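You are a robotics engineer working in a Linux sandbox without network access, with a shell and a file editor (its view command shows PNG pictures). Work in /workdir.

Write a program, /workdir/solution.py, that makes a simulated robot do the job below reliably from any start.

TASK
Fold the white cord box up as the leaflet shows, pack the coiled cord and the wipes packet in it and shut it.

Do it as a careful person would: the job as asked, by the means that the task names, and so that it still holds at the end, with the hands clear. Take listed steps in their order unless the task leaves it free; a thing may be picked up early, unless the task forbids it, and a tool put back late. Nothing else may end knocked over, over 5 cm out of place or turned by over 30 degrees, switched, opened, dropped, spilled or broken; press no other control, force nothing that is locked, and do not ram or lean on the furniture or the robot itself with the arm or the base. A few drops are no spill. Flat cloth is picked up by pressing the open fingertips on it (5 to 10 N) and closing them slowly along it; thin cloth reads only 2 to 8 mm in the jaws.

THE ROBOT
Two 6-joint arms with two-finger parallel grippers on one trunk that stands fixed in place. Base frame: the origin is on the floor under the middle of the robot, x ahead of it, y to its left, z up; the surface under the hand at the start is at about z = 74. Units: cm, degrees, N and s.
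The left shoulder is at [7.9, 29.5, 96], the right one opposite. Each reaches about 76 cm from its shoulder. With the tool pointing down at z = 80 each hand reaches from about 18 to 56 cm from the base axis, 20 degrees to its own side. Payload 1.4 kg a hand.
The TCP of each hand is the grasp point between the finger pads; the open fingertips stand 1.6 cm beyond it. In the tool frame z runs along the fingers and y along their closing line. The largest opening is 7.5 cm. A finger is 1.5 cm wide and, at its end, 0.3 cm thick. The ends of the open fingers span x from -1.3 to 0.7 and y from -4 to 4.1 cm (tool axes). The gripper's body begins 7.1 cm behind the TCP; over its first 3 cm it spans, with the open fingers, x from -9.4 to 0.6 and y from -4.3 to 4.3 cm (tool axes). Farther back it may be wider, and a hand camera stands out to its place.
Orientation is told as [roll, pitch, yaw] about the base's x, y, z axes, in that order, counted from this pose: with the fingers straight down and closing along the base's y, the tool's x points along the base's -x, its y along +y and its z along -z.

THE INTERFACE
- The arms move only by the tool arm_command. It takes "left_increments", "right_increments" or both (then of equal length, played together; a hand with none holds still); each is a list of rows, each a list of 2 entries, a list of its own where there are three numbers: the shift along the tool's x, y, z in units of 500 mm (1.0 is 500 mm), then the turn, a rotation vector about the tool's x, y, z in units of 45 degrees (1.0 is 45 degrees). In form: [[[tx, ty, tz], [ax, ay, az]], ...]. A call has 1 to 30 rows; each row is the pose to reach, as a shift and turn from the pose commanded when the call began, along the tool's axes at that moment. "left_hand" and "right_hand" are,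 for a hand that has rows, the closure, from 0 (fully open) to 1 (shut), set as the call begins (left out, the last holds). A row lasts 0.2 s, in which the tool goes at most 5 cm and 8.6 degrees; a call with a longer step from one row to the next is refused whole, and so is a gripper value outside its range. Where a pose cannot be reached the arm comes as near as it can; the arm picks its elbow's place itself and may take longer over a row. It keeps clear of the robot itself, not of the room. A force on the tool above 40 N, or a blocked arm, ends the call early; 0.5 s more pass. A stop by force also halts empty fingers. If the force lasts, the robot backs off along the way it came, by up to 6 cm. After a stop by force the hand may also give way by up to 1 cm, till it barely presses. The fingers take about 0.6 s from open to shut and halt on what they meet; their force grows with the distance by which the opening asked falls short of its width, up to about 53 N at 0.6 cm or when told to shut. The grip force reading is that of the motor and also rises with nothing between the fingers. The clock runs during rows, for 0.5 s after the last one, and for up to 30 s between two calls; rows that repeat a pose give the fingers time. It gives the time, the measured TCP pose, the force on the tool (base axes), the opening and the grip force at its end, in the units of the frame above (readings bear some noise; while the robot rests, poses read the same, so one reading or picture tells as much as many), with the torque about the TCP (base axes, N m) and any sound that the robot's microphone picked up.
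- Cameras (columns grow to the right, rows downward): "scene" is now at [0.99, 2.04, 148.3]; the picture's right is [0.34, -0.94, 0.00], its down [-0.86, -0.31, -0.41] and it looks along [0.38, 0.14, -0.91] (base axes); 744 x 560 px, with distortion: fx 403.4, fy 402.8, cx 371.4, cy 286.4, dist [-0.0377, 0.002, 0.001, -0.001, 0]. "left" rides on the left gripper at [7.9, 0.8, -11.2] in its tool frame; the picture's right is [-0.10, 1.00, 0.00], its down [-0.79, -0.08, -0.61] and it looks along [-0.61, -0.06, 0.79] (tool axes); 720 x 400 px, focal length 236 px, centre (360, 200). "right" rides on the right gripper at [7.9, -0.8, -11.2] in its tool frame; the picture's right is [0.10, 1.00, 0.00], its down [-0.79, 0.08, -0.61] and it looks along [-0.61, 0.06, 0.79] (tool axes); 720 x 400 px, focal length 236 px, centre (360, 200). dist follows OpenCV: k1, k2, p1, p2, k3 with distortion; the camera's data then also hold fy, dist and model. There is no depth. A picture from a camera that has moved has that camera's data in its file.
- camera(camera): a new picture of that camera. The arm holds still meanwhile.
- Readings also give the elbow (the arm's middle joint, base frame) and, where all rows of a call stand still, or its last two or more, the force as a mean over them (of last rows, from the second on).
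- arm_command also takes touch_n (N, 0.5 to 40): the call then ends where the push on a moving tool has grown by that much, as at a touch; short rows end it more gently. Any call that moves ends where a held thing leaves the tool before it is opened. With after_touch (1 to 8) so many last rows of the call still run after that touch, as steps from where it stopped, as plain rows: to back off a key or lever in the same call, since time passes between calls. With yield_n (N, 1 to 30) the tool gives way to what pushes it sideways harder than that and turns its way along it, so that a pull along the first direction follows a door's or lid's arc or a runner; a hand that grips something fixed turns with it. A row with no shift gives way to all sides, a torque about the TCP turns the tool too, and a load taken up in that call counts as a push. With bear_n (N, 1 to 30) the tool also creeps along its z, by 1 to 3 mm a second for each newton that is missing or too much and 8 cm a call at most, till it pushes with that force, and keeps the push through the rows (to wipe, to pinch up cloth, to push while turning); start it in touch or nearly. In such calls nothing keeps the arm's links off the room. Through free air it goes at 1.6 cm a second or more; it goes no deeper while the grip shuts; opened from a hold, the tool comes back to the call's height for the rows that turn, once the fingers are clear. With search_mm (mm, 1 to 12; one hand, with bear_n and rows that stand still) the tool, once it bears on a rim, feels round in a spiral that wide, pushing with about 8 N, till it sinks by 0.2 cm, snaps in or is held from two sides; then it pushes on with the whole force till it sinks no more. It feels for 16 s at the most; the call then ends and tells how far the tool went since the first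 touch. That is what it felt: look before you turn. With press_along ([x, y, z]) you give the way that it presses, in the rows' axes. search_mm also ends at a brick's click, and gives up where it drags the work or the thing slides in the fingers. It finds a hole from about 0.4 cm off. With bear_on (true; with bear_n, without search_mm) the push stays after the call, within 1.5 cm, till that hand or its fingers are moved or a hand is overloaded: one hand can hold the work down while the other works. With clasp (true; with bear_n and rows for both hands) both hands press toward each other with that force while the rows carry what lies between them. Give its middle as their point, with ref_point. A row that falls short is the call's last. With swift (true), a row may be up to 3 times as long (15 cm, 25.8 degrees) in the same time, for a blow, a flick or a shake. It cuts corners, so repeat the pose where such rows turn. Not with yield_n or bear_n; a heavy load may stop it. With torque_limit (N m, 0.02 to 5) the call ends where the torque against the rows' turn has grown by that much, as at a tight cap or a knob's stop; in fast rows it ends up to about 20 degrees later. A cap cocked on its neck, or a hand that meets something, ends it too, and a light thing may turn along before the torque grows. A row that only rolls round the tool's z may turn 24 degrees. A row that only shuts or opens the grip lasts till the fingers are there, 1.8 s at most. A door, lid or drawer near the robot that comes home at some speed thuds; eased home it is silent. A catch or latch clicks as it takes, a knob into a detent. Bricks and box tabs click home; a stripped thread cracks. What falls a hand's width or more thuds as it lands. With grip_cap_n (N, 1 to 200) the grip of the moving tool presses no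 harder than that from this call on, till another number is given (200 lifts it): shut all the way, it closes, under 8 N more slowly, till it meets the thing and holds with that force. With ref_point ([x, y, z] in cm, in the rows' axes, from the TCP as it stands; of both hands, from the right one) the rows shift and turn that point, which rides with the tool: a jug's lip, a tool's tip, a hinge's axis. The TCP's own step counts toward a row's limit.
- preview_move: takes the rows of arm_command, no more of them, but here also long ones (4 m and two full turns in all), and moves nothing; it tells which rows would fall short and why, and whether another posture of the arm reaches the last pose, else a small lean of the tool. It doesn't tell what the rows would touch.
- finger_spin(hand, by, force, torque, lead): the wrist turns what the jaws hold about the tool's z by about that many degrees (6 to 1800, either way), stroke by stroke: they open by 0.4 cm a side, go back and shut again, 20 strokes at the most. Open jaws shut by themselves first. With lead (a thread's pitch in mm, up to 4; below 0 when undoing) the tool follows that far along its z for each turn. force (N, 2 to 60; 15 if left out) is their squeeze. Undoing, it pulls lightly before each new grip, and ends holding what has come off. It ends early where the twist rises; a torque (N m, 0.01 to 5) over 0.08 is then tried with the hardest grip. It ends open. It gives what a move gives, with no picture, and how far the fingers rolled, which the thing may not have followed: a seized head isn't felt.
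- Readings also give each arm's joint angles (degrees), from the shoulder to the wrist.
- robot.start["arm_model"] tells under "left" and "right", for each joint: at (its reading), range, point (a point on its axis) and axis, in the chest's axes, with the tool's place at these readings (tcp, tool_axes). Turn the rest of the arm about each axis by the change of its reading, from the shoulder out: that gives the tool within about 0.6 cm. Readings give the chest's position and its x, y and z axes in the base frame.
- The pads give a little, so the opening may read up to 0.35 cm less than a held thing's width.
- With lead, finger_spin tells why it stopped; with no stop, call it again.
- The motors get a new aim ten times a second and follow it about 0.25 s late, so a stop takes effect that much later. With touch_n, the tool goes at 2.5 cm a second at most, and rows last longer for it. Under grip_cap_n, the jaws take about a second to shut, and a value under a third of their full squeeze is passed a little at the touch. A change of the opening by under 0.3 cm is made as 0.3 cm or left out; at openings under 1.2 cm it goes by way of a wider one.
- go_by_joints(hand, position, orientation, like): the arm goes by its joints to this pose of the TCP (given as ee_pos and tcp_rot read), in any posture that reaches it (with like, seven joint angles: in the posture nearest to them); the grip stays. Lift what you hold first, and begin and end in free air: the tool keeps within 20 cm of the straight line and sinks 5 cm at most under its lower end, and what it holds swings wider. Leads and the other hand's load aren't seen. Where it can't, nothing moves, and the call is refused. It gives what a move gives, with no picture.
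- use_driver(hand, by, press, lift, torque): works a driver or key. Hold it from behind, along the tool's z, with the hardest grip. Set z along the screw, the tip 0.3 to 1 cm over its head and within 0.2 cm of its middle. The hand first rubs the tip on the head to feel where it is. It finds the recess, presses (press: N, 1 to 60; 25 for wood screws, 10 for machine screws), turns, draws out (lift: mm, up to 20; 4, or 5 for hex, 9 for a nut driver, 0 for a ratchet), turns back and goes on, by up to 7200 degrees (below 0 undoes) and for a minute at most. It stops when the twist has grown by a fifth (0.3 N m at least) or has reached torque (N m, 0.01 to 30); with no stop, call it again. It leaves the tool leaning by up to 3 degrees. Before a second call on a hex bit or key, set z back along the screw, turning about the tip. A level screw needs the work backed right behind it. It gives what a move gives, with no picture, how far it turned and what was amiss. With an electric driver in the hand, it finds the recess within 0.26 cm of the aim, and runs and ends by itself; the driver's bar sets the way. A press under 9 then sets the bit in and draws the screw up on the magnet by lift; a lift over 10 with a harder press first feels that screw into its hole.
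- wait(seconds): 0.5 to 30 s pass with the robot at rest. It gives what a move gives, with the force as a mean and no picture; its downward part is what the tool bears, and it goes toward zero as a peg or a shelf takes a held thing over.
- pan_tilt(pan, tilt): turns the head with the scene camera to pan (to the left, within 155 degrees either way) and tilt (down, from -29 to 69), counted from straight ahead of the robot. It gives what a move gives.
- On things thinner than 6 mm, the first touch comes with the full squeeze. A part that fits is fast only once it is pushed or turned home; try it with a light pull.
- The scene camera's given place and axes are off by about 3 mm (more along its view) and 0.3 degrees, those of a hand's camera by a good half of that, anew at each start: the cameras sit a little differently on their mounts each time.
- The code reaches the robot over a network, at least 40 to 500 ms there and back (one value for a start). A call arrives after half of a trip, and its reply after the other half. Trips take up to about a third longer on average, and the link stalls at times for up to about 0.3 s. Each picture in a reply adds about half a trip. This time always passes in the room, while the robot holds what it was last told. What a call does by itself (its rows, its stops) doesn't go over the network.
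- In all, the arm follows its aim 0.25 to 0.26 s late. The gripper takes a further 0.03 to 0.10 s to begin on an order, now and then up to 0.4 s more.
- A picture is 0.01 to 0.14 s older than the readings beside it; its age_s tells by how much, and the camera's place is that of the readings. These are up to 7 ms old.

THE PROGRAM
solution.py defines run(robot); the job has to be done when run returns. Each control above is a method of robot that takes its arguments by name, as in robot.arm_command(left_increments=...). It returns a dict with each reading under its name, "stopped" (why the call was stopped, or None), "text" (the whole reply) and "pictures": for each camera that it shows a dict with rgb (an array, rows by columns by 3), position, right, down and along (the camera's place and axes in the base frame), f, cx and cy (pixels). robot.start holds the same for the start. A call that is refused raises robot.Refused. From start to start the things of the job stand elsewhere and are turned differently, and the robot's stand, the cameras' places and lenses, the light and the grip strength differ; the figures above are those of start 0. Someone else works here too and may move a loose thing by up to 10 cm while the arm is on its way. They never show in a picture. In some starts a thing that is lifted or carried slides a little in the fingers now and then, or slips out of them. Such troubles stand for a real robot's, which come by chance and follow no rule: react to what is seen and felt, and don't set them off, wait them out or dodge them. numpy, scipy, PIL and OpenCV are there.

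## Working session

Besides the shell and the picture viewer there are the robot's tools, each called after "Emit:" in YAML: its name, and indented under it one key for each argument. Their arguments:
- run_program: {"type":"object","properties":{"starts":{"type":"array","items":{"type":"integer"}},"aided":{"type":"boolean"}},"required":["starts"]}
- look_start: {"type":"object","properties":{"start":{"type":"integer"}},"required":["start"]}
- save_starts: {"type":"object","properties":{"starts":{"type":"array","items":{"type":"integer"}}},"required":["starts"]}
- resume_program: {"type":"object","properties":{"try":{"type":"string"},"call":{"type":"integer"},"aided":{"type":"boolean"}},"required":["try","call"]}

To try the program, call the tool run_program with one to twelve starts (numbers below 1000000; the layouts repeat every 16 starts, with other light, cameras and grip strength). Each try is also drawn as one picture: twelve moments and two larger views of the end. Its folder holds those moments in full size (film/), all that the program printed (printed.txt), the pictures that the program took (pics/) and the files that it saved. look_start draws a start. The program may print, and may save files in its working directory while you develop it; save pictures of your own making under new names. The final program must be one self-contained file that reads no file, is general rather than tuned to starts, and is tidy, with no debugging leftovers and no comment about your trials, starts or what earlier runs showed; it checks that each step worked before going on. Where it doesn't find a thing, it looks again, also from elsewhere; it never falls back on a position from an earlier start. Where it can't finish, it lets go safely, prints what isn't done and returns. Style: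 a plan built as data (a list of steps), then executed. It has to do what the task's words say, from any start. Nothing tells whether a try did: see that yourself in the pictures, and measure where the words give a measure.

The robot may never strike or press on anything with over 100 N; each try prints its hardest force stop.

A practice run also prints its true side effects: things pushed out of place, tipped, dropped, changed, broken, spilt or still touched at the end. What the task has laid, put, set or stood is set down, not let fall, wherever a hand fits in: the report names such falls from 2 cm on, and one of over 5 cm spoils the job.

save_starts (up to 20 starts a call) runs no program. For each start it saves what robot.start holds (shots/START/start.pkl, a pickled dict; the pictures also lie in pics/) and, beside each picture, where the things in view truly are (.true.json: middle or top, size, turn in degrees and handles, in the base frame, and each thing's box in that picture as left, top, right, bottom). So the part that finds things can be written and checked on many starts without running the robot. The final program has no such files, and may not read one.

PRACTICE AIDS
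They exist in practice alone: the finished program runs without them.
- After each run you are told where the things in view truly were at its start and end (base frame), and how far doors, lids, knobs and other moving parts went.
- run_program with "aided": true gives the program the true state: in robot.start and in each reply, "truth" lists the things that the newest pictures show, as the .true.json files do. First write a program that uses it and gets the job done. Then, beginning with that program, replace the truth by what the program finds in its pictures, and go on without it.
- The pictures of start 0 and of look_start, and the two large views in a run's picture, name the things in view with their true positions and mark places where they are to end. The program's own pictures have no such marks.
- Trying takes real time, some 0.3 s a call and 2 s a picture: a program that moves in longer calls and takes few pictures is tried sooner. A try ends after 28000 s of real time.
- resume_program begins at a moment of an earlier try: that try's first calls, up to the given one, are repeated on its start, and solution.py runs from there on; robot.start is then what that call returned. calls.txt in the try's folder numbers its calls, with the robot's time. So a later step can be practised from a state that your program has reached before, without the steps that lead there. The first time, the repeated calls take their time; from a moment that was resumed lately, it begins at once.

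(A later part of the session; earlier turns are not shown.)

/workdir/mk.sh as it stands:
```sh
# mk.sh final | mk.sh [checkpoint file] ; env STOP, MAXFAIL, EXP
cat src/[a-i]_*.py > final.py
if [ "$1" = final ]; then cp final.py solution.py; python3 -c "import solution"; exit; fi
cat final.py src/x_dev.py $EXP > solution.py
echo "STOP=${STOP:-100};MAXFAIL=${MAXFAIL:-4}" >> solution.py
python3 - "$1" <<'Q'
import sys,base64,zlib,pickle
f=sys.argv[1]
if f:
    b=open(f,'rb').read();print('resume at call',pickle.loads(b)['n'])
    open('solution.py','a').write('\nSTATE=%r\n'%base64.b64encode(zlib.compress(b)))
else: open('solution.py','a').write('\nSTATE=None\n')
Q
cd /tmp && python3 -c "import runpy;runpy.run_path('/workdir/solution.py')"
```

```bash
cd /workdir && bash mk.sh && cat src/h_pack.py src/i_plan.py
```

```text
# ---------------------------------------------------------------- carrying and packing

SIGHTS = (((2, 6, 10), (0, 0, 0)), ((6, 10, 5), (-35, 0, 0)), ((-2, 9, 4.5), (-25, -10, -40)),
          ((2, 2, 4.5), (-20, 0, 30)), ((-2, 3, 4.5), (-10, -15, 0)), ((8, 6, 4.5), (-10, -20, -20)))
STEEP_SIGHTS = (((-1, 12, 6), (-55, 0, 0)), ((-3, 6, 4), (0, 0, 45)), ((1, 7, 4), (0, 0, -90)), ((1, 5, 4), (0, 0, -150)))
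PAD_GIVE = 0.13                             # cm, of fingertips that hold the card down
CLASPS = (4.0, -4.5)                        # where along its sides the flat blank may be clasped


class Thing:
    """What goes in the box: which hand takes it, where and how (in its own frame), and its place in the box."""

    def __init__(self, side, tip, pitch, opening, width, leeway, half_size, shows, parking, packed):
        self.side, self.tip, self.pitch = side, tip, pitch
        self.opening, self.width, self.leeway = opening, width, leeway      # to take it, holding it, and more to leave it
        self.footprint = np.array([(x, y, 0) for x in (-1, 0, 1) for y in (-1, 0, 1)]) * (*half_size, 0)
        self.shows = shows                                                  # square cm of its colour, at the least
        self.parking, self.packed = parking, packed


THINGS = {
    "cord": Thing("left", (0, -CORD_RADIUS, 0.3), 0, 4.0, CORD_WALL, 1.0, (4.2, 4.2), 15, (47, 42), flat_pose(0.6, -2.9, 180, CARD)),
    "wipes": Thing("right", (0, 0, 0.45), -10, 6.5, WIPES_SIZE[1], 0.5, (3.5, 3.3), 2, (52, -22),
                   pose((-0.3, 5.0, 2 * CARD), turn((1, 0, 0), 9))),
}
CORD_LIMIT = -3.25                          # with its middle any nearer to the right side, the cord lies under the lid's wing


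def working_places(table):
    """Where the box stands for each stage, so that it is on the mat and both hands reach it."""
    x = max(34, table.near + 7)
    return {"flat": flat_pose(np.clip(33, table.near + 4, table.far - 28), max(0, table.right + 21), 0, TABLE_Z),
            "sideways": flat_pose(x, -1, 90, TABLE_Z),
            "farther out": flat_pose(max(x, 43.5), -8, 97, TABLE_Z),
            "packing": flat_pose(x, 3.85 + 0.3 * (x - 34), 90 - 1.3 * (x - 34), TABLE_Z)}


class Job(Folder):
    """Lays out the work, moves the box between its working places, and packs it."""

    def __init__(self, robot):
        super().__init__(robot)
        self.table = None
        self.places = {}
        self.loose = list(THINGS)
        self.taken_from = None              # (hand, tool pose) while the cord or the wipes are held

    def survey(self):
        self.rig.move({side: [Spot(ASIDE[side])] for side in HANDS}, step=4)
        self.locate()
        self.rig.camera_lift += camera_lift(self.view, self.box)
        self.locate()
        self.table = Table(self.view, self.box)
        self.places = working_places(self.table)
        for name in THINGS:
            self.find(name)

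    def sight_hand(self, side, sights):
        """The arm's readings are some degrees off: learn by how much from the hand's pictures of the flat blank."""
        self.locate()
        before, arm = self.box, self.rig.arms[side]
        frame = flat_pose(*np.clip(self.box[:2, 3], (35, -3), (41, 6)), 0, TABLE_Z) @ mirror(side)
        known, served = len(arm.sightings), 0
        for tip, angles in sights:
            tool = self.leant(side, frame @ finger_pose(tip, rpy(*angles)) @ mirror(side), 20)
            if tool is not None:
                self.follow(side, [tool], grips={side: 7.5}, step=4, swing=8)
                served += self.rig.sight(side, self.box, {})
        self.aside()
        self.locate()
        if not close_to(before, self.box, 0.2, 0.5):
            del arm.sightings[known:]
            raise Failure("the blank has been moved")
        expect(served >= len(sights) - 2, "the %s hand's camera does not make out the blank" % side)

    def gauge_hand(self, side):
        """Pictures tell where the hand's camera is, and a touch on the blank how far the fingertips are from that."""
        self.sight_hand(side, SIGHTS)
        arm, handy = self.rig.arms[side], apply(inverse(self.box), (37, 8 * SIGN[side], TABLE_Z + CARD))
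        self.bear_down(side, Spot(finger_pose(apply(self.box, np.clip(handy, (-8, -5, 0), (15, 5, 1))), lean()), (0, 0, -14)))
        depth = CARD - PAD_GIVE - tip_height(arm.true_pose())
        self.aside()
        expect(abs(depth) < 1, "the %s fingertips have not met the blank" % side)
        arm.shift_camera(depth)

    # ------------------------------------------------------------ the box

    def arrange(self, place):
        """See that the box stands at a working place, with nothing lying in the way of the work to come."""
        goal = self.places[place]
        for _ in range(7):
            self.locate()
            if any(self.clear_away(name, place) for name in self.loose):
                continue
            if close_to(self.box, goal, 2.0, 4.5):
                return
            if self.angles.get("right side", 0) < 45:
                self.carry_blank(goal)
            elif self.angles.get("inner wall", 0) < 70:
                self.slide_box(goal, self.side_grip(0), 3.5, 200)
            else:
                self.slide_box(goal, self.front_grip(), 4, 20)
            self.aside()
        raise Failure("the box does not come to its working place")

    def way(self, start, goal):
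        """The box's poses from one place to another, kept off the leaflet."""
        way = between(start, goal, 0.8, 2)
        ends = [max(corners[:, 0].max() for corners in panel_corners(box, self.angles)) for box in [start] + way]
        far = max(self.table.far - 1, ends[0], ends[-1])
        return [pose((min(0, far - end), 0, 0)) @ box for box, end in zip(way, ends[1:])]

    def carry_blank(self, goal):
        """Clasp the flat blank by two opposite edges and carry it as far toward the goal as the hands reach."""
        def grip(side, box, clasp, gap, height):
            twist = -0.4 * SIGN[side] * heading(box)
            return mirror(side) @ finger_pose((clasp, 13.27 + gap, height), lean(-5, 0, twist)) @ mirror(side)

        def fits(box, clasp):
            tools = {side: box @ grip(side, box, clasp, 0, 1.2) for side in HANDS}
            return all(self.leant(side, shift @ tool, 20) is not None for side, tool in tools.items() for shift in (np.eye(4), nearer))

        def clasping(side, box, gap, height):
            """At all heights the hand leans as it must at the lowest."""
            rotation = self.within_reach(side, nearer @ box @ grip(side, box, clasp, 0, 1.2))[:3, :3]
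            return self.within_reach(side, finger_pose(apply(box @ grip(side, box, clasp, gap, height), (0, 0, TIP)), rotation))

        def go(spots, **options):
            """spots: (the blank's pose, gap, height, inward push, downward push)"""
            self.rig.move({side: [Spot(clasping(side, box, gap, height), box[:3, :3] @ (0, -SIGN[side] * inward, -downward))
                                  for box, gap, height, inward, downward in spots] for side in HANDS}, **options)
        nearer = pose((-1.5, 0, -1.5))
        abreast = pose((0, goal[1, 3] - self.box[1, 3], 0)) @ self.box
        ways = self.way(self.box, goal), self.way(self.box, abreast) + self.way(abreast, goal)
        choices = [(clasp, list(takewhile(lambda box: fits(box, clasp), [self.box] + way))) for clasp in CLASPS for way in ways]
        choices = [(clasp, way) for clasp, way in choices if len(way) > 1]
        expect(choices, "the hands cannot clasp the blank where it lies")
        clasp, way = min(choices, key=lambda choice: len(between(choice[1][-1], goal, 0.8, 2)))
        self.approach({side: [grip(side, self.box, clasp, 1, 7)] for side in HANDS}, 0)
        start, end = self.box, way[-1]
        go([(start, 1, 1.5, 0, 0)])
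        self.rig.settle(*HANDS)
        go([(start, 0.7, -0.1, 0, 4), (start, 0, -0.1, 8, 4), (start, 0, 1.2, 8, 0)], step=0.4)
        squeeze = (self.rig.tip_error("right") - self.rig.tip_error("left")) @ start[:3, 1]
        expect(squeeze < 4, "a fingertip has missed the blank's edge")
        go([(box, 0, 1.2, 8, 0) for box in way[1:]])
        go([(end, 0, 0.3, 8, 0), (end, 0.3, 0.3, 0, 0), (end, 1, 0.6, 0, 0)], step=0.4)
        self.box = end

    def slide_box(self, goal, grip, opening, force):
        self.take_wall("right", grip, opening, force)
        self.follow("right", [self.within_reach("right", up(0.35) @ box @ grip) for box in [self.box] + self.way(self.box, goal)])
        self.follow("right", [self.within_reach("right", goal @ grip)])
        self.rig.grip("right", opening - 0.5, grip_cap_n=200)
        self.box = goal

    # ------------------------------------------------------------ the cord and the wipes

    def spot_thing(self, name, view, lift=0.0):
        """The thing's pose in a view, turned to suit the hand that takes it; or None."""
        found = find_cord(view, lift) if name == "cord" else find_wipes(view, self.table.cells, lift)
        return found if found is None or -85 < heading(found) < 95 else found @ flat_pose(0, 0, 180)

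    def find(self, name):
        """Look in the last picture, then through the hands, then with the head turned."""
        views = chain([self.view], map(self.rig.hand_view, HANDS), map(self.rig.scene_view, HEAD_TURNS[::-1]))
        found = next((found for found in (self.spot_thing(name, view) for view in views) if found is not None), None)
        expect(found is not None, "the %s cannot be seen" % name)
        return found

    def clear_away(self, name, place):
        """Move a thing out of the space that the card and the hands will sweep. Tells if it had to be moved."""
        thing, lying, boxes = THINGS[name], self.find(name), [self.box]
        for goal in [place] + ["sideways"] * (place == "flat"):
            boxes += self.way(boxes[-1], self.places[goal])
        hands = apply(self.places["flat"], [(-20, 29, 0), (13, 29, 0), (13, -29, 0), (-20, -29, 0)])
        swept = on_map([hands] + [corners for box in boxes[::2] for corners in panel_corners(box, self.angles)])
        bare = find_mat(self.view) | self.table.verge | (np.linalg.norm(MAP - lying[:3, 3], axis=2) < 6.5)
        room = np.minimum(distance_to(swept | (MAP[..., 0] < 29)), distance_to(~bare) + bare)
        sites = MAP[np.linalg.norm(MAP[..., :2] - thing.parking, axis=2) < 22]
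        sites = sites[np.linalg.norm(sites[:, :2] - self.rig.arms[thing.side].points[0, :2], axis=1) < 49.5]
        clearances = np.minimum(look_up(room, sites[:, None] + thing.footprint).min(axis=1), 3.5)
        best = np.argmax(clearances - 0.03 * np.linalg.norm(sites[:, :2] - thing.parking, axis=1))
        if look_up(room, apply(lying, thing.footprint)).min() > min(1.5, clearances[best] - 1):
            return False
        grip = self.pick_up(name, lying, 0)
        self.put_down(name, pose(sites[best]) @ grip, thing.opening)
        return True

    def pick_up(self, name, lying, pitch):
        """Gives the tool's pose in the thing's frame."""
        thing = THINGS[name]
        side, grip = thing.side, finger_pose(thing.tip, lean(0, pitch))
        self.come_over(side, lying @ grip, grips={side: thing.opening})
        for _ in range(4):
            self.follow(side, [self.within_reach(side, up(7) @ lying @ grip)], step=3, swing=8)
            before, lying = lying, self.spot_thing(name, self.rig.hand_view(side))
            expect(lying is not None, "the %s no longer lie there" % name)
            if close_to(before, lying @ flat_pose(0, 0, 180), 2, 30):
                lying = lying @ flat_pose(0, 0, 180)
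            if close_to(before, lying, 2, 30):
                break
        tool = self.within_reach(side, lying @ grip)
        self.follow(side, [self.within_reach(side, up(3) @ tool)])
        self.rig.settle(side)
        self.follow(side, [tool], step=1.0)
        self.rig.grip(side, 0, grip_cap_n=12)
        self.check_held(name)
        self.taken_from, self.rig.carrying = (side, tool), True
        self.rise(side, 8)
        return inverse(lying) @ tool

    def check_held(self, name):
        thing = THINGS[name]
        expect(-0.6 < self.rig.arms[thing.side].width - thing.width < 0.6, "the hand does not hold the " + name)

    def put_down(self, name, tool, opening):
        side = THINGS[name].side
        self.come_over(side, tool)
        self.check_held(name)
        self.rig.settle(side)
        self.follow(side, [self.within_reach(side, tool)], step=1.0)
        self.release(side, opening)
        self.aside()

    def release(self, side, opening):
        self.taken_from, self.rig.carrying = None, False
        self.rig.grip(side, opening, grip_cap_n=200)
        self.rise(side)

    def is_packed(self, name):
        """Whether enough of the thing's colour shows over the box's floor, in the last picture or through a hand."""
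        floor = on_map(panel_corners(self.box, {})[:1])
        return any(view.from_above(view.teal if name == "cord" else view.bluish, 1.8)[floor].sum() * CELL ** 2 > THINGS[name].shows
                   for view in chain([self.view], map(self.rig.hand_view, HANDS)))

    def pack(self, name):
        thing = THINGS[name]
        if name in self.loose:
            self.loose.remove(name)
        elif self.is_packed(name):
            return
        grip = self.pick_up(name, self.find(name), thing.pitch)
        self.aside()
        self.check_held(name)
        self.locate()
        self.put_down(name, self.box @ thing.packed @ grip, thing.width + thing.leeway)
        self.locate()
        expect(self.is_packed(name), "the %s did not end in the box" % name)

    def cord_in_box(self):
        """Where the coil's middle lies in the box frame."""
        found = find_cord(self.view, CARD)
        expect(found is not None, "the cord cannot be seen")
        return (inverse(self.box) @ found)[:2, 3]

    def tidy_cord(self):
        """Leave room for the lid's wing: push the coil off the side wall with the shut fingers, from within."""
        u, v = self.cord_in_box()
        if v > CORD_LIMIT:
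            return
        side, inner = "left", CORD_RADIUS - CORD_WALL / 2 - 0.6
        first, last = (self.box @ finger_pose((u, at, 0.8), lean(0, 0, 180)) for at in (v + 1, THINGS["cord"].packed[1, 3] + inner + 0.3))
        self.come_over(side, first, grips={side: 0})
        self.rig.settle(side)
        self.follow(side, [self.within_reach(side, tool) for tool in (first, last)], step=0.6)
        self.rig.settle(side)
        self.aside()
        self.locate()
        expect(self.cord_in_box()[1] > CORD_LIMIT, "the cord lies against the side")

    def let_go(self):
        """After a failed step: put back what is carried, free the fingers, and take the hands aside."""
        pushing = [side for side, arm in self.rig.arms.items() if arm.push.any()]
        self.rig.start_over()
        for side in sorted(pushing, key=lambda side: side == self.rig.holder):
            self.follow(side, [self.rig.target[side]])
        if self.taken_from:
            side, tool = self.taken_from
            self.rig.carrying = False
            if self.rig.grip(side, 0) > 0.5:
                self.aside(side)
                self.come_over(side, tool)
                self.follow(side, [tool], step=1.0)
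            self.release(side, min(7.5, self.rig.arms[side].width + 2))
        for side, arm in self.rig.arms.items():
            if tip_height(self.rig.target[side]) < 21:
                if arm.width > 0.08:
                    self.rig.grip(side, min(7.5, arm.width + 3.5), grip_cap_n=200)
                self.withdraw(side, 7)
        self.aside()

    def go_home(self, side):
        self.rig.go_home(side, ASIDE[side][:3, 3])


# ---------------------------------------------------------------- the plan

ATTEMPTS = 4
PLAN = [
    # what is done, where the box has to stand for it, how, and with what
    ("find the blank, the cord and the wipes", None, Job.survey),
    ("gauge the left hand", None, Job.gauge_hand, "left"),
    ("gauge the right hand", None, Job.gauge_hand, "right"),
    ("gauge the left hand in steep poses", "flat", Job.sight_hand, "left", STEEP_SIGHTS),
    ("gauge the right hand in steep poses", "flat", Job.sight_hand, "right", STEEP_SIGHTS),
    ("fold up the right side", "flat", Job.fold_side, "right"),
    ("fold up the left side", "flat", Job.fold_side, "left"),
    ("fold in the right back ear", "flat", Job.fold_ear, "right", "back"),
    ("fold in the left back ear", "flat", Job.fold_ear, "left", "back"),
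    ("fold in the left front ear", "sideways", Job.fold_ear, "left", "front"),
    ("fold in the right front ear", "sideways", Job.fold_ear, "right", "front"),
    ("roll the front wall over the ears till its tabs click", "sideways", Job.close_front),
    ("raise the back wall and the lid", "farther out", Job.raise_lid),
    ("fold the lid's right wing", "farther out", Job.fold_wing, "right"),
    ("fold the lid's left wing", "farther out", Job.fold_wing, "left"),
    ("fold the lid's flap", "packing", Job.fold_flap),
    ("pack the cord", "packing", Job.pack, "cord"),
    ("pack the wipes", "packing", Job.pack, "wipes"),
    ("leave room for the lid's wings", "packing", Job.tidy_cord),
    ("shut the lid", "packing", Job.shut_lid),
]


def goes_through(job, words, action, *arguments):
    try:
        action(job, *arguments)
        return True
    except (Failure, job.rig.robot.Refused) as failure:
        print("Could not %s: %s." % (words, failure))
        return False


def attempt(job, words, place, action, *arguments):
    """Try a step once. Tells if it worked; if not, the hands have let go and stand aside."""
    if (place is None or goes_through(job, words, Job.arrange, place)) and goes_through(job, words, action, *arguments):
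        job.guesses, job.rig.berth = [], BERTH
        return True
    any(goes_through(job, "let go", Job.let_go) for _ in range(ATTEMPTS))
    for side in HANDS:
        goes_through(job, "take the %s hand aside" % side, Job.go_home, side)
    return False


def execute(job, plan):
    for index, step in enumerate(plan):
        if not any(attempt(job, *step) for _ in range(ATTEMPTS)):
            print("Not done: %s." % "; ".join(words for words, *_ in plan[index:]))
            return
    print("The box is folded, packed and shut.")


def run(robot):
    execute(Job(robot), PLAN)
```

Emit:
run_program:
  starts: [57,54,55,59,60,61,62,63,64,65,66,67]
  aided: true

```text
start 57: the program ran to its end; ended at 1168 s after 875 calls; force stops 1, the hardest at 40 N; side effects: none; picture: runs/088_start57/film.png
truly, at the start (base frame, cm): white cord box middle [29.4, 15.6, 74.1], turned -108.0 degrees; coiled cord middle [49.0, 33.3, 74.8], turned -151.0 degrees; white cord box inside top [29.6, 15.5, 74.3], turned -108.0 degrees; wipes packet middle [22.5, -16.3, 74.8], turned -30.0 degrees; white cord box right side middle [26.0, 5.4, 74.1], turned to 0.0 degrees (shut 90.0, open 0.0); white cord box right back ear middle [34.1, 2.7, 74.1], turned to 0.0 degrees (shut 90.0, open 0.0); white cord box right front ear middle [17.6, 8.2, 74.1], turned to -0.0 degrees (shut 90.0, open 0.0); white cord box right lid wing middle [42.5, 1.0, 74.1], turned to 0.0 degrees (shut 90.0, open 0.0); white cord box back wall middle [37.6, 12.8, 74.1], turned to -0.0 degrees (shut 90.0, open 0.0); white cord box front wall middle [21.2, 18.3, 74.1], turned to -0.0 degrees (shut 90.0, open 0.0); white cord box lid middle [45.3, 10.3, 74.1], turned to -0.0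 degrees (shut 90.0, open 0.0); white cord box wall top middle [18.7, 19.1, 74.1], turned to -0.0 degrees (shut 90.0, open 0.0); white cord box left front ear middle [24.4, 28.6, 74.1], turned to -0.0 degrees (shut 90.0, open 0.0); white cord box inner wall middle [16.1, 20.0, 74.1], turned to -0.0 degrees (shut 90.0, open 0.0); white cord box lid flap middle [52.5, 7.9, 74.1], turned to 0.0 degrees (shut 90.0, open 0.0); orange patch cord middle [29.3, -31.0, 74.2]
truly, at the end (base frame, cm): coiled cord middle [36.4, 3.8, 75.1], turned 163.0 degrees; white cord box inside top [33.9, 3.8, 74.3], turned 1.0 degrees; orange patch cord middle [29.3, -31.0, 74.2]; blue patch cord middle [28.9, -40.4, 74.2]; blue plug middle [42.5, -38.0, 74.5], turned -90.0 degrees; orange plug middle [42.9, -33.4, 74.5], turned -90.0 degrees; blue plug middle [42.5, -42.8, 74.5], turned -90.0 degrees; orange plug middle [42.9, -28.6, 74.5], turned -90.0 degrees; teal plug middle [42.9, -47.4, 74.5], turned -90.0 degrees; light source middle [56.8, -41.0, 78.6], turned -90.0 degrees; white cord box back wall middle [33.8, 10.0, 76.5], turned to 87.4 degrees (shut 90.0, open 0.0); white cord box lid middle [33.9, 4.4, 78.7], turned to 93.8 degrees (shut 90.0, open 0.0); green plug middle [42.5, -61.6, 74.5], turned -90.0 degrees; white cord box left lid wing middle [25.9, 4.0, 77.0], turned to 88.8 degrees (shut 90.0, open 0.0); white cord box wall top middle [34.0, -2.3, 78.9], turned to 83.2 degrees (shut 90.0, open 0.0); white cord box left side middle [25.5, 3.5, 76.5], turned to 89.4 degrees (shut 90.0, open 0.0)
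truly, parts that move: white cord box right side turns from 90 (shut) to 0 (open) degrees: 0 at the start, 0 to 138.9 on the way, 89.4 at the end; white cord box right back ear turns from 90 (shut) to 0 (open) degrees: 0 at the start, -9.1 to 163.9 on the way, 89.4 at the end; white cord box right front ear turns from 90 (shut) to 0 (open) degrees: -0 at the start, -9.1 to 158.8 on the way, 89.6 at the end; white cord box right lid wing turns from 90 (shut) to 0 (open) degrees: 0 at the start, -0.1 to 149.2 on the way, 88.4 at the end; white cord box back wall turns from 90 (shut) to 0 (open) degrees: -0 at the start, -9 to 90.6 on the way, 87.4 at the end; white cord box front wall turns from 90 (shut) to 0 (open) degrees: -0 at the start, -0 to 92.9 on the way, 89.4 at the end; white cord box lid turns from 90 (shut) to 0 (open) degrees: -0 at the start, -4.8 to 93.8 on the way, 93.8 at the end; white cord box wall top turns from 90 (shut) to 0 (open) degrees: -0 at the start, -0 to 97.9 on the way, 83.2 at the end
Could not fold in the left front ear: a move was cut short: stopped in row 3 (left hand): the force on the tool passed its limit at 40 N (the readings are from after the stop); the commanded pose is now the measured one.
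  at call 341  | 34.0 -1.1 74.1 y0.0 t0
The box is folded, packed and shut.
calls 875 T83 B87 D94 Lw89 C(36.4 3.8 75.1 y163 t0) W(28.8 3.4 75.1 y92 t0) [(522, 'click, click')]

start 54: the program ran to its end; ended at 1209 s after 778 calls; force stops 1, the hardest at 40 N; side effects: none; picture: runs/088_start54/film.png
truly, at the start (base frame, cm): white cord box middle [44.5, -0.5, 74.1], turned -84.0 degrees; coiled cord middle [49.1, 23.3, 74.8], turned -87.0 degrees; white cord box inside top [44.7, -0.5, 74.3], turned -84.0 degrees; wipes packet middle [49.2, -22.5, 74.8], turned 90.0 degrees; white cord box left front ear middle [34.6, 9.2, 74.1], turned to -0.0 degrees (shut 90.0, open 0.0); white cord box right front ear middle [36.9, -12.2, 74.1], turned to -0.0 degrees (shut 90.0, open 0.0); white cord box inner wall middle [30.6, -2.1, 74.1], turned to -0.0 degrees (shut 90.0, open 0.0); white cord box wall top middle [33.3, -1.8, 74.1], turned to -0.0 degrees (shut 90.0, open 0.0); white cord box left side middle [43.4, 10.2, 74.1], turned to 0.0 degrees (shut 90.0, open 0.0); white cord box front wall middle [35.9, -1.5, 74.1], turned to -0.0 degrees (shut 90.0, open 0.0); white cord box right side middle [45.7, -11.3, 74.1], turned to 0.0 degrees (shut 90.0, open 0.0); white cord box left back ear middle [51.9, 11.1, 74.1], turned to 0.0 degrees (shut 90.0, open 0.0); white cord box right back ear middle [54.2, -10.3, 74.1], turned to 0.0 degrees (shut 90.0, open 0.0); white cord box back wall middle [53.1, 0.4, 74.1], turned to -0.0 degrees (shut 90.0, open 0.0); white cord box left lid wing middle [60.4, 10.9, 74.1], turned to 0.0 degrees (shut 90.0, open 0.0); white cord box lid middle [61.1, 1.3, 74.1], turned to -0.0 degrees (shut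 90.0, open 0.0)
truly, at the end (base frame, cm): white cord box middle [38.2, 4.3, 74.1], turned -7.0 degrees; coiled cord middle [47.1, 41.1, 74.8], turned -109.0 degrees; white cord box inside top [38.3, 4.5, 74.3], turned -7.0 degrees; wipes packet middle [54.5, -34.6, 74.8], turned 0.0 degrees; white cord box lid flap middle [40.6, 24.4, 85.4], turned to -26.4 degrees (shut 90.0, open 0.0); white cord box left lid wing middle [31.9, 18.3, 82.6], turned to 90.7 degrees (shut 90.0, open 0.0); white cord box lid middle [39.9, 18.3, 81.1], turned to -1.9 degrees (shut 90.0, open 0.0); white cord box right lid wing middle [47.7, 16.4, 82.6], turned to 89.2 degrees (shut 90.0, open 0.0); orange patch cord middle [44.3, -46.0, 74.2]; white cord box left back ear middle [33.2, 10.8, 76.6], turned to 90.5 degrees (shut 90.0, open 0.0); white cord box back wall middle [39.2, 12.2, 75.8], turned to 43.0 degrees (shut 90.0, open 0.0); blue patch cord middle [43.9, -55.4, 74.2]; white cord box right back ear middle [44.7, 9.5, 76.6], turned to 89.6 degrees (shut 90.0, open 0.0); white cord box left side middle [29.8, 5.3, 76.5], turned to 88.7 degrees (shut 90.0, open 0.0); orange plug middle [57.9, -43.6, 74.5], turned -90.0 degrees; orange plug middle [57.9, -48.4, 74.5], turned -90.0 degrees
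truly, parts that move: white cord box left front ear turns from 90 (shut) to 0 (open) degrees: -0 at the start, -6.8 to 161.9 on the way, 89.6 at the end; white cord box right front ear turns from 90 (shut) to 0 (open) degrees: -0 at the start, -8.8 to 157 on the way, 89.6 at the end; white cord box inner wall turns from 90 (shut) to 0 (open) degrees: -0 at the start, -0 to 110.1 on the way, 98.4 at the end; white cord box wall top turns from 90 (shut) to 0 (open) degrees: -0 at the start, -0 to 98 on the way, 80.6 at the end; white cord box left side turns from 90 (shut) to 0 (open) degrees: 0 at the start, -0.2 to 137.8 on the way, 88.7 at the end; white cord box front wall turns from 90 (shut) to 0 (open) degrees: -0 at the start, -0.3 to 93.5 on the way, 89.5 at the end; white cord box right side turns from 90 (shut) to 0 (open) degrees: 0 at the start, 0 to 138.7 on the way, 88.7 at the end; white cord box left back ear turns from 90 (shut) to 0 (open) degrees: 0 at the start, -6.8 to 161.6 on the way, 90.5 at the end
Could not fold in the left front ear: a move was cut short: stopped in row 3 (left hand): the force on the tool passed its limit at 40 N (the readings are from after the stop); the commanded pose is now the measured one.
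  at call 334 Lb91 D2 | 38.4 -1.2 74.3 y89.1 t1
Could not fold the lid's flap: the lid flap is not between the fingers.
  at call 734 Ls89 Lb90 Rb90 T81 B46 D-2 Lw91 Rw89 P-26 | 38.2 4.3 74.1 y83.6 t0
Could not fold the lid's flap: the lid flap is not between the fingers.
  at call 757 Ls89 Lb90 Rb90 T81 B44 D-2 Lw91 Rw89 P-26 | 38.2 4.3 74.1 y83.1 t0
Could not fold the lid's flap: the lid flap is not between the fingers.
  at call 778 Ls89 Lb90 Rb90 T81 B43 D-2 Lw91 Rw89 P-26 | 38.2 4.3 74.1 y83.1 t0
calls 778 Ls89 Lb90 Rb90 T81 B43 D-2 Lw91 Rw89 P-26 | 38.2 4.3 74.1 y83.1 t0 C(47.1 41.1 74.8 y-109 t0) W(54.5 -34.6 74.8 y0 t0) [(553, 'click, click')]

start 55: the program ran to its end; ended at 1371 s after 970 calls; force stops 0; side effects: none; picture: runs/088_start55/film.png
truly, at the start (base frame, cm): white cord box middle [37.6, 4.3, 74.1], turned -90.0 degrees; coiled cord middle [31.8, 30.9, 74.8], turned -27.0 degrees; white cord box inside top [37.8, 4.3, 74.3], turned -90.0 degrees; wipes packet middle [41.3, -20.2, 74.8], turned -118.0 degrees; blue patch cord middle [33.9, -45.4, 74.2]; white cord box left side middle [37.6, 15.0, 74.1], turned to -0.0 degrees (shut 90.0, open 0.0); white cord box left front ear middle [28.7, 15.0, 74.1], turned to -0.0 degrees (shut 90.0, open 0.0); white cord box left back ear middle [46.1, 15.0, 74.1], turned to 0.0 degrees (shut 90.0, open 0.0); blue plug middle [47.5, -47.8, 74.5], turned -90.0 degrees; teal plug middle [47.9, -52.4, 74.5], turned -90.0 degrees; orange patch cord middle [34.3, -36.0, 74.2]; blue plug middle [47.5, -43.0, 74.5], turned -90.0 degrees; white cord box front wall middle [29.0, 4.2, 74.1], turned to -0.0 degrees (shut 90.0, open 0.0); white cord box wall top middle [26.3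, 4.2, 74.1], turned to -0.0 degrees (shut 90.0, open 0.0); orange plug middle [47.9, -38.4, 74.5], turned -90.0 degrees; white cord box back wall middle [46.2, 4.3, 74.1], turned to -0.0 degrees (shut 90.0, open 0.0)
truly, at the end (base frame, cm): coiled cord middle [36.6, 3.0, 75.1], turned 157.0 degrees; white cord box inside top [33.9, 3.3, 74.3], turned -1.0 degrees; orange patch cord middle [34.3, -36.0, 74.2]; blue patch cord middle [33.9, -45.4, 74.2]; orange plug middle [47.9, -38.4, 74.5], turned -90.0 degrees; orange plug middle [47.9, -33.6, 74.5], turned -90.0 degrees; blue plug middle [47.5, -43.0, 74.5], turned -90.0 degrees; blue plug middle [47.5, -47.8, 74.5], turned -90.0 degrees; white cord box back wall middle [33.9, 9.5, 76.5], turned to 87.4 degrees (shut 90.0, open 0.0); teal plug middle [47.9, -52.4, 74.5], turned -90.0 degrees; white cord box lid middle [33.9, 3.8, 78.7], turned to 94.4 degrees (shut 90.0, open 0.0); white cord box left lid wing middle [25.9, 3.7, 76.9], turned to 90.8 degrees (shut 90.0, open 0.0); white cord box left side middle [25.5, 3.2, 76.5], turned to 90.8 degrees (shut 90.0, open 0.0); white cord box wall top middle [33.8, -2.8, 78.9], turned to 82.3 degrees (shut 90.0, open 0.0); light source middle [61.8, -46.0, 78.6], turned -90.0 degrees; white cord box right lid wing middle [41.9, 3.5, 76.9], turned to 87.9 degrees (shut 90.0, open 0.0)
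truly, parts that move: white cord box left side turns from 90 (shut) to 0 (open) degrees: -0 at the start, -0.2 to 138.1 on the way, 90.8 at the end; white cord box left front ear turns from 90 (shut) to 0 (open) degrees: -0 at the start, -7.4 to 163.1 on the way, 89.6 at the end; white cord box left back ear turns from 90 (shut) to 0 (open) degrees: 0 at the start, -7.3 to 162.8 on the way, 89.4 at the end; white cord box front wall turns from 90 (shut) to 0 (open) degrees: -0 at the start, -0 to 92.9 on the way, 89.4 at the end; white cord box wall top turns from 90 (shut) to 0 (open) degrees: -0 at the start, -0 to 98.3 on the way, 82.3 at the end; white cord box back wall turns from 90 (shut) to 0 (open) degrees: -0 at the start, -11.8 to 90.5 on the way, 87.4 at the end; white cord box right front ear turns from 90 (shut) to 0 (open) degrees: -0 at the start, -9.9 to 159.9 on the way, 89.6 at the end; white cord box right side turns from 90 (shut) to 0 (open) degrees: -0 at the start, -0 to 139.2 on the way, 90.3 at the end
Could not gauge the left hand in steep poses: a move was cut short: stopped in row 7 (left hand): the held thing left the tool; the commanded pose is now the measured one.
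  at call 85  | 37.6 4.3 74.1 y0.0 t0
Could not fold the lid's left wing: a move was cut short: left hand out of reach, approached as far as the arm can: row 13 (row 13: joint 4 at its end (1 is at the shoulder); short by 0.8 cm and 3.0 degrees).
Could not let go: a move was cut short: left hand out of reach, approached as far as the arm can: row 1 (row 1: joint 4 at its end (1 is at the shoulder); short by 0.7 cm and 3.0 degrees).
Could not let go: a move was cut short: left hand out of reach, approached as far as the arm can: row 2 (row 2: joint 4 at its end (1 is at the shoulder); short by 1.2 cm and 5.0 degrees).
  at call 657 Ls89 Lf90 Rf90 F89 T82 I97 Lw92 P-6 | 43.7 -8.8 74.1 y97.5 t0
Could not shut the lid: the left arm cannot reach [33.9  0.9 84.6].
  at call 860 Lb90 B48 D32 Lw92 Rw88 P54 | 33.8 3.0 74.1 y89.1 t0
The box is folded, packed and shut.
calls 970 Ls91 T82 B87 D94 Lw91 C(36.6 3.0 75.1 y157 t0) W(28.9 2.4 75.1 y-91 t0) [(496, 'click, click')]

start 59: the program ran to its end; ended at 1408 s after 812 calls; force stops 0; side effects: none; picture: runs/088_start59/film.png
truly, at the start (base frame, cm): white cord box middle [29.5, -6.8, 74.1], turned -79.0 degrees; coiled cord middle [46.8, 16.6, 74.8], turned 171.0 degrees; white cord box inside top [29.6, -6.8, 74.3], turned -79.0 degrees; wipes packet middle [26.5, -30.4, 74.8], turned 140.0 degrees; white cord box left side middle [27.3, 3.8, 74.1], turned to 0.0 degrees (shut 90.0, open 0.0); white cord box left front ear middle [18.7, 2.0, 74.1], turned to -0.0 degrees (shut 90.0, open 0.0); white cord box left back ear middle [35.7, 5.4, 74.1], turned to 0.0 degrees (shut 90.0, open 0.0); white cord box front wall middle [21.0, -8.5, 74.1], turned to -0.0 degrees (shut 90.0, open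 0.0); white cord box back wall middle [37.9, -5.1, 74.1], turned to -0.0 degrees (shut 90.0, open 0.0); white cord box wall top middle [18.4, -9.0, 74.1], turned to -0.0 degrees (shut 90.0, open 0.0); white cord box left lid wing middle [44.2, 6.1, 74.1], turned to 0.0 degrees (shut 90.0, open 0.0); white cord box inner wall middle [15.8, -9.6, 74.1], turned to -0.0 degrees (shut 90.0, open 0.0); white cord box right side middle [31.6, -17.3, 74.1], turned to -0.0 degrees (shut 90.0, open 0.0); white cord box right front ear middle [22.9, -19.1, 74.1], turned to -0.0 degrees (shut 90.0, open 0.0); white cord box lid middle [45.9, -3.5, 74.1], turned to -0.0 degrees (shut 90.0, open 0.0); white cord box right back ear middle [40.0, -15.6, 74.1], turned to 0.0 degrees (shut 90.0, open 0.0)
truly, at the end (base frame, cm): coiled cord middle [36.8, 3.7, 75.1], turned -18.0 degrees; white cord box inside top [33.6, 3.8, 74.3], turned 0.0 degrees; orange patch cord middle [29.3, -46.0, 74.2]; orange plug middle [42.9, -43.6, 74.5], turned -90.0 degrees; orange plug middle [42.9, -48.4, 74.5], turned -90.0 degrees; blue patch cord middle [28.9, -55.4, 74.2]; blue plug middle [42.5, -53.0, 74.5], turned -90.0 degrees; white cord box back wall middle [33.6, 10.0, 76.5], turned to 87.4 degrees (shut 90.0, open 0.0); blue plug middle [42.5, -57.8, 74.5], turned -90.0 degrees; white cord box lid middle [33.6, 4.3, 78.7], turned to 93.6 degrees (shut 90.0, open 0.0); white cord box left lid wing middle [25.6, 4.1, 77.0], turned to 89.0 degrees (shut 90.0, open 0.0); teal plug middle [42.9, -62.4, 74.5], turned -90.0 degrees; white cord box wall top middle [33.5, -2.4, 78.9], turned to 84.0 degrees (shut 90.0, open 0.0); white cord box left side middle [25.1, 3.7, 76.5], turned to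 89.4 degrees (shut 90.0, open 0.0); light source middle [56.8, -56.0, 78.6], turned -90.0 degrees; white cord box front wall middle [33.5, -2.7, 76.5], turned to 89.4 degrees (shut 90.0, open 0.0)
truly, parts that move: white cord box left side turns from 90 (shut) to 0 (open) degrees: 0 at the start, -0.2 to 138.5 on the way, 89.4 at the end; white cord box left front ear turns from 90 (shut) to 0 (open) degrees: -0 at the start, -8.3 to 162.2 on the way, 89.6 at the end; white cord box left back ear turns from 90 (shut) to 0 (open) degrees: 0 at the start, -8.3 to 161.6 on the way, 89.3 at the end; white cord box front wall turns from 90 (shut) to 0 (open) degrees: -0 at the start, -0 to 93 on the way, 89.4 at the end; white cord box back wall turns from 90 (shut) to 0 (open) degrees: -0 at the start, -9.2 to 90.5 on the way, 87.4 at the end; white cord box wall top turns from 90 (shut) to 0 (open) degrees: -0 at the start, -0 to 97.6 on the way, 84 at the end; white cord box left lid wing turns from 90 (shut) to 0 (open) degrees: 0 at the start, 0 to 152.1 on the way, 89 at the end; white cord box inner wall turns from 90 (shut) to 0 (open) degrees: -0 at the start, -0 to 100.5 on the way, 95.1 at the end
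The box is folded, packed and shut.
calls 812 Ls89 T84 B87 D94 Lw89 C(36.8 3.7 75.1 y-18 t0) W(28.9 3.2 75.1 y-92 t0) [(477, 'click, click')]

start 60: the program ran to its end; ended at 1329 s after 834 calls; force stops 0; side effects: none; picture: runs/088_start60/film.png
truly, at the start (base frame, cm): white cord box middle [33.0, 5.1, 74.1], turned -98.0 degrees; coiled cord middle [42.6, 23.3, 74.8], turned 98.0 degrees; white cord box inside top [33.1, 5.1, 74.3], turned -98.0 degrees; wipes packet middle [34.7, -21.9, 74.8], turned 41.0 degrees; blue patch cord middle [33.9, -45.4, 74.2]; orange patch cord middle [34.3, -36.0, 74.2]; blue plug middle [47.5, -43.0, 74.5], turned -90.0 degrees; blue plug middle [47.5, -47.8, 74.5], turned -90.0 degrees; orange plug middle [47.9, -38.4, 74.5], turned -90.0 degrees; teal plug middle [47.9, -52.4, 74.5], turned -90.0 degrees; orange plug middle [47.9, -33.6, 74.5], turned -90.0 degrees; white cord box left front ear middle [25.7, 17.0, 74.1], turned to -0.0 degrees (shut 90.0, open 0.0); purple patch cord middle [34.3, -73.6, 74.2]; green plug middle [47.5, -66.6, 74.5], turned -90.0 degrees; white cord box left side middle [34.5, 15.8, 74.1], turned to 0.0 degrees (shut 90.0, open 0.0); light source middle [61.8, -46.0, 78.6], turned -90.0 degrees
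truly, at the end (base frame, cm): coiled cord middle [36.6, 4.0, 75.1], turned -13.0 degrees; white cord box inside top [33.8, 3.9, 74.3], turned 0.0 degrees; orange patch cord middle [34.3, -36.0, 74.2]; blue patch cord middle [33.9, -45.4, 74.2]; orange plug middle [47.9, -33.6, 74.5], turned -90.0 degrees; orange plug middle [47.9, -38.4, 74.5], turned -90.0 degrees; blue plug middle [47.5, -43.0, 74.5], turned -90.0 degrees; blue plug middle [47.5, -47.8, 74.5], turned -90.0 degrees; white cord box back wall middle [33.9, 10.1, 76.5], turned to 87.4 degrees (shut 90.0, open 0.0); teal plug middle [47.9, -52.4, 74.5], turned -90.0 degrees; white cord box lid middle [33.8, 4.5, 78.6], turned to 94.6 degrees (shut 90.0, open 0.0); white cord box left lid wing middle [25.8, 4.3, 76.9], turned to 88.8 degrees (shut 90.0, open 0.0); white cord box left side middle [25.4, 3.8, 76.5], turned to 89.6 degrees (shut 90.0, open 0.0); light source middle [61.8, -46.0, 78.6], turned -90.0 degrees; white cord box wall top middle [33.8, -2.2, 78.9], turned to 82.9 degrees (shut 90.0, open 0.0); white cord box right lid wing middle [41.8, 4.2, 76.9], turned to 88.7 degrees (shut 90.0, open 0.0)
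truly, parts that move: white cord box left front ear turns from 90 (shut) to 0 (open) degrees: -0 at the start, -8.3 to 163.1 on the way, 89.6 at the end; white cord box left side turns from 90 (shut) to 0 (open) degrees: 0 at the start, -0.2 to 138.5 on the way, 89.6 at the end; white cord box left back ear turns from 90 (shut) to 0 (open) degrees: 0 at the start, -8.3 to 162.5 on the way, 89.3 at the end; white cord box right side turns from 90 (shut) to 0 (open) degrees: 0 at the start, 0 to 140.6 on the way, 89.6 at the end; white cord box front wall turns from 90 (shut) to 0 (open) degrees: -0 at the start, -0 to 93.3 on the way, 89.4 at the end; white cord box back wall turns from 90 (shut) to 0 (open) degrees: -0 at the start, -10.7 to 90.6 on the way, 87.4 at the end; white cord box left lid wing turns from 90 (shut) to 0 (open) degrees: 0 at the start, 0 to 151.1 on the way, 88.8 at the end; white cord box lid turns from 90 (shut) to 0 (open) degrees: -0 at the start, -4.5 to 94.6 on the way, 94.6 at the end
Could not gauge the left hand in steep poses: the hand does not hold the cord.
  at call 75  | 33.0 5.1 74.1 y-7.9 t0
The box is folded, packed and shut.
calls 834 Ls90 T83 B87 D95 Lw89 C(36.6 4.0 75.1 y-13 t0) W(28.6 3.6 75.1 y90 t0) [(486, 'click, click')]

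start 61: the program ran to its end; ended at 1228 s after 925 calls; force stops 0; side effects: none; picture: runs/088_start61/film.png
truly, at the start (base frame, cm): white cord box middle [33.7, -0.2, 74.1], turned -86.0 degrees; coiled cord middle [42.0, 29.0, 74.8], turned -109.0 degrees; white cord box inside top [33.8, -0.2, 74.3], turned -86.0 degrees; wipes packet middle [37.1, -25.8, 74.8], turned 27.0 degrees; white cord box right side middle [34.4, -10.9, 74.1], turned to -0.0 degrees (shut 90.0, open 0.0); white cord box left side middle [32.9, 10.6, 74.1], turned to -0.0 degrees (shut 90.0, open 0.0); white cord box right front ear middle [25.5, -11.5, 74.1], turned to -0.0 degrees (shut 90.0, open 0.0); white cord box left front ear middle [24.1, 10.0, 74.1], turned to -0.0 degrees (shut 90.0, open 0.0); white cord box left back ear middle [41.5, 11.1, 74.1], turned to 0.0 degrees (shut 90.0, open 0.0); white cord box right back ear middle [42.9, -10.3, 74.1], turned to 0.0 degrees (shut 90.0, open 0.0); white cord box front wall middle [25.0, -0.8, 74.1], turned to -0.0 degrees (shut 90.0, open 0.0); white cord box wall top middle [22.4, -0.9, 74.1], turned to -0.0 degrees (shut 90.0, open 0.0); white cord box inner wall middle [19.7, -1.1, 74.1], turned to 0.0 degrees (shut 90.0, open 0.0); white cord box back wall middle [42.3, 0.4, 74.1], turned to -0.0 degrees (shut 90.0, open 0.0); white cord box left lid wing middle [50.0, 10.6, 74.1], turned to 0.0 degrees (shut 90.0, open 0.0); white cord box right lid wing middle [51.3, -8.7, 74.1], turned to 0.0 degrees (shut 90.0, open 0.0)
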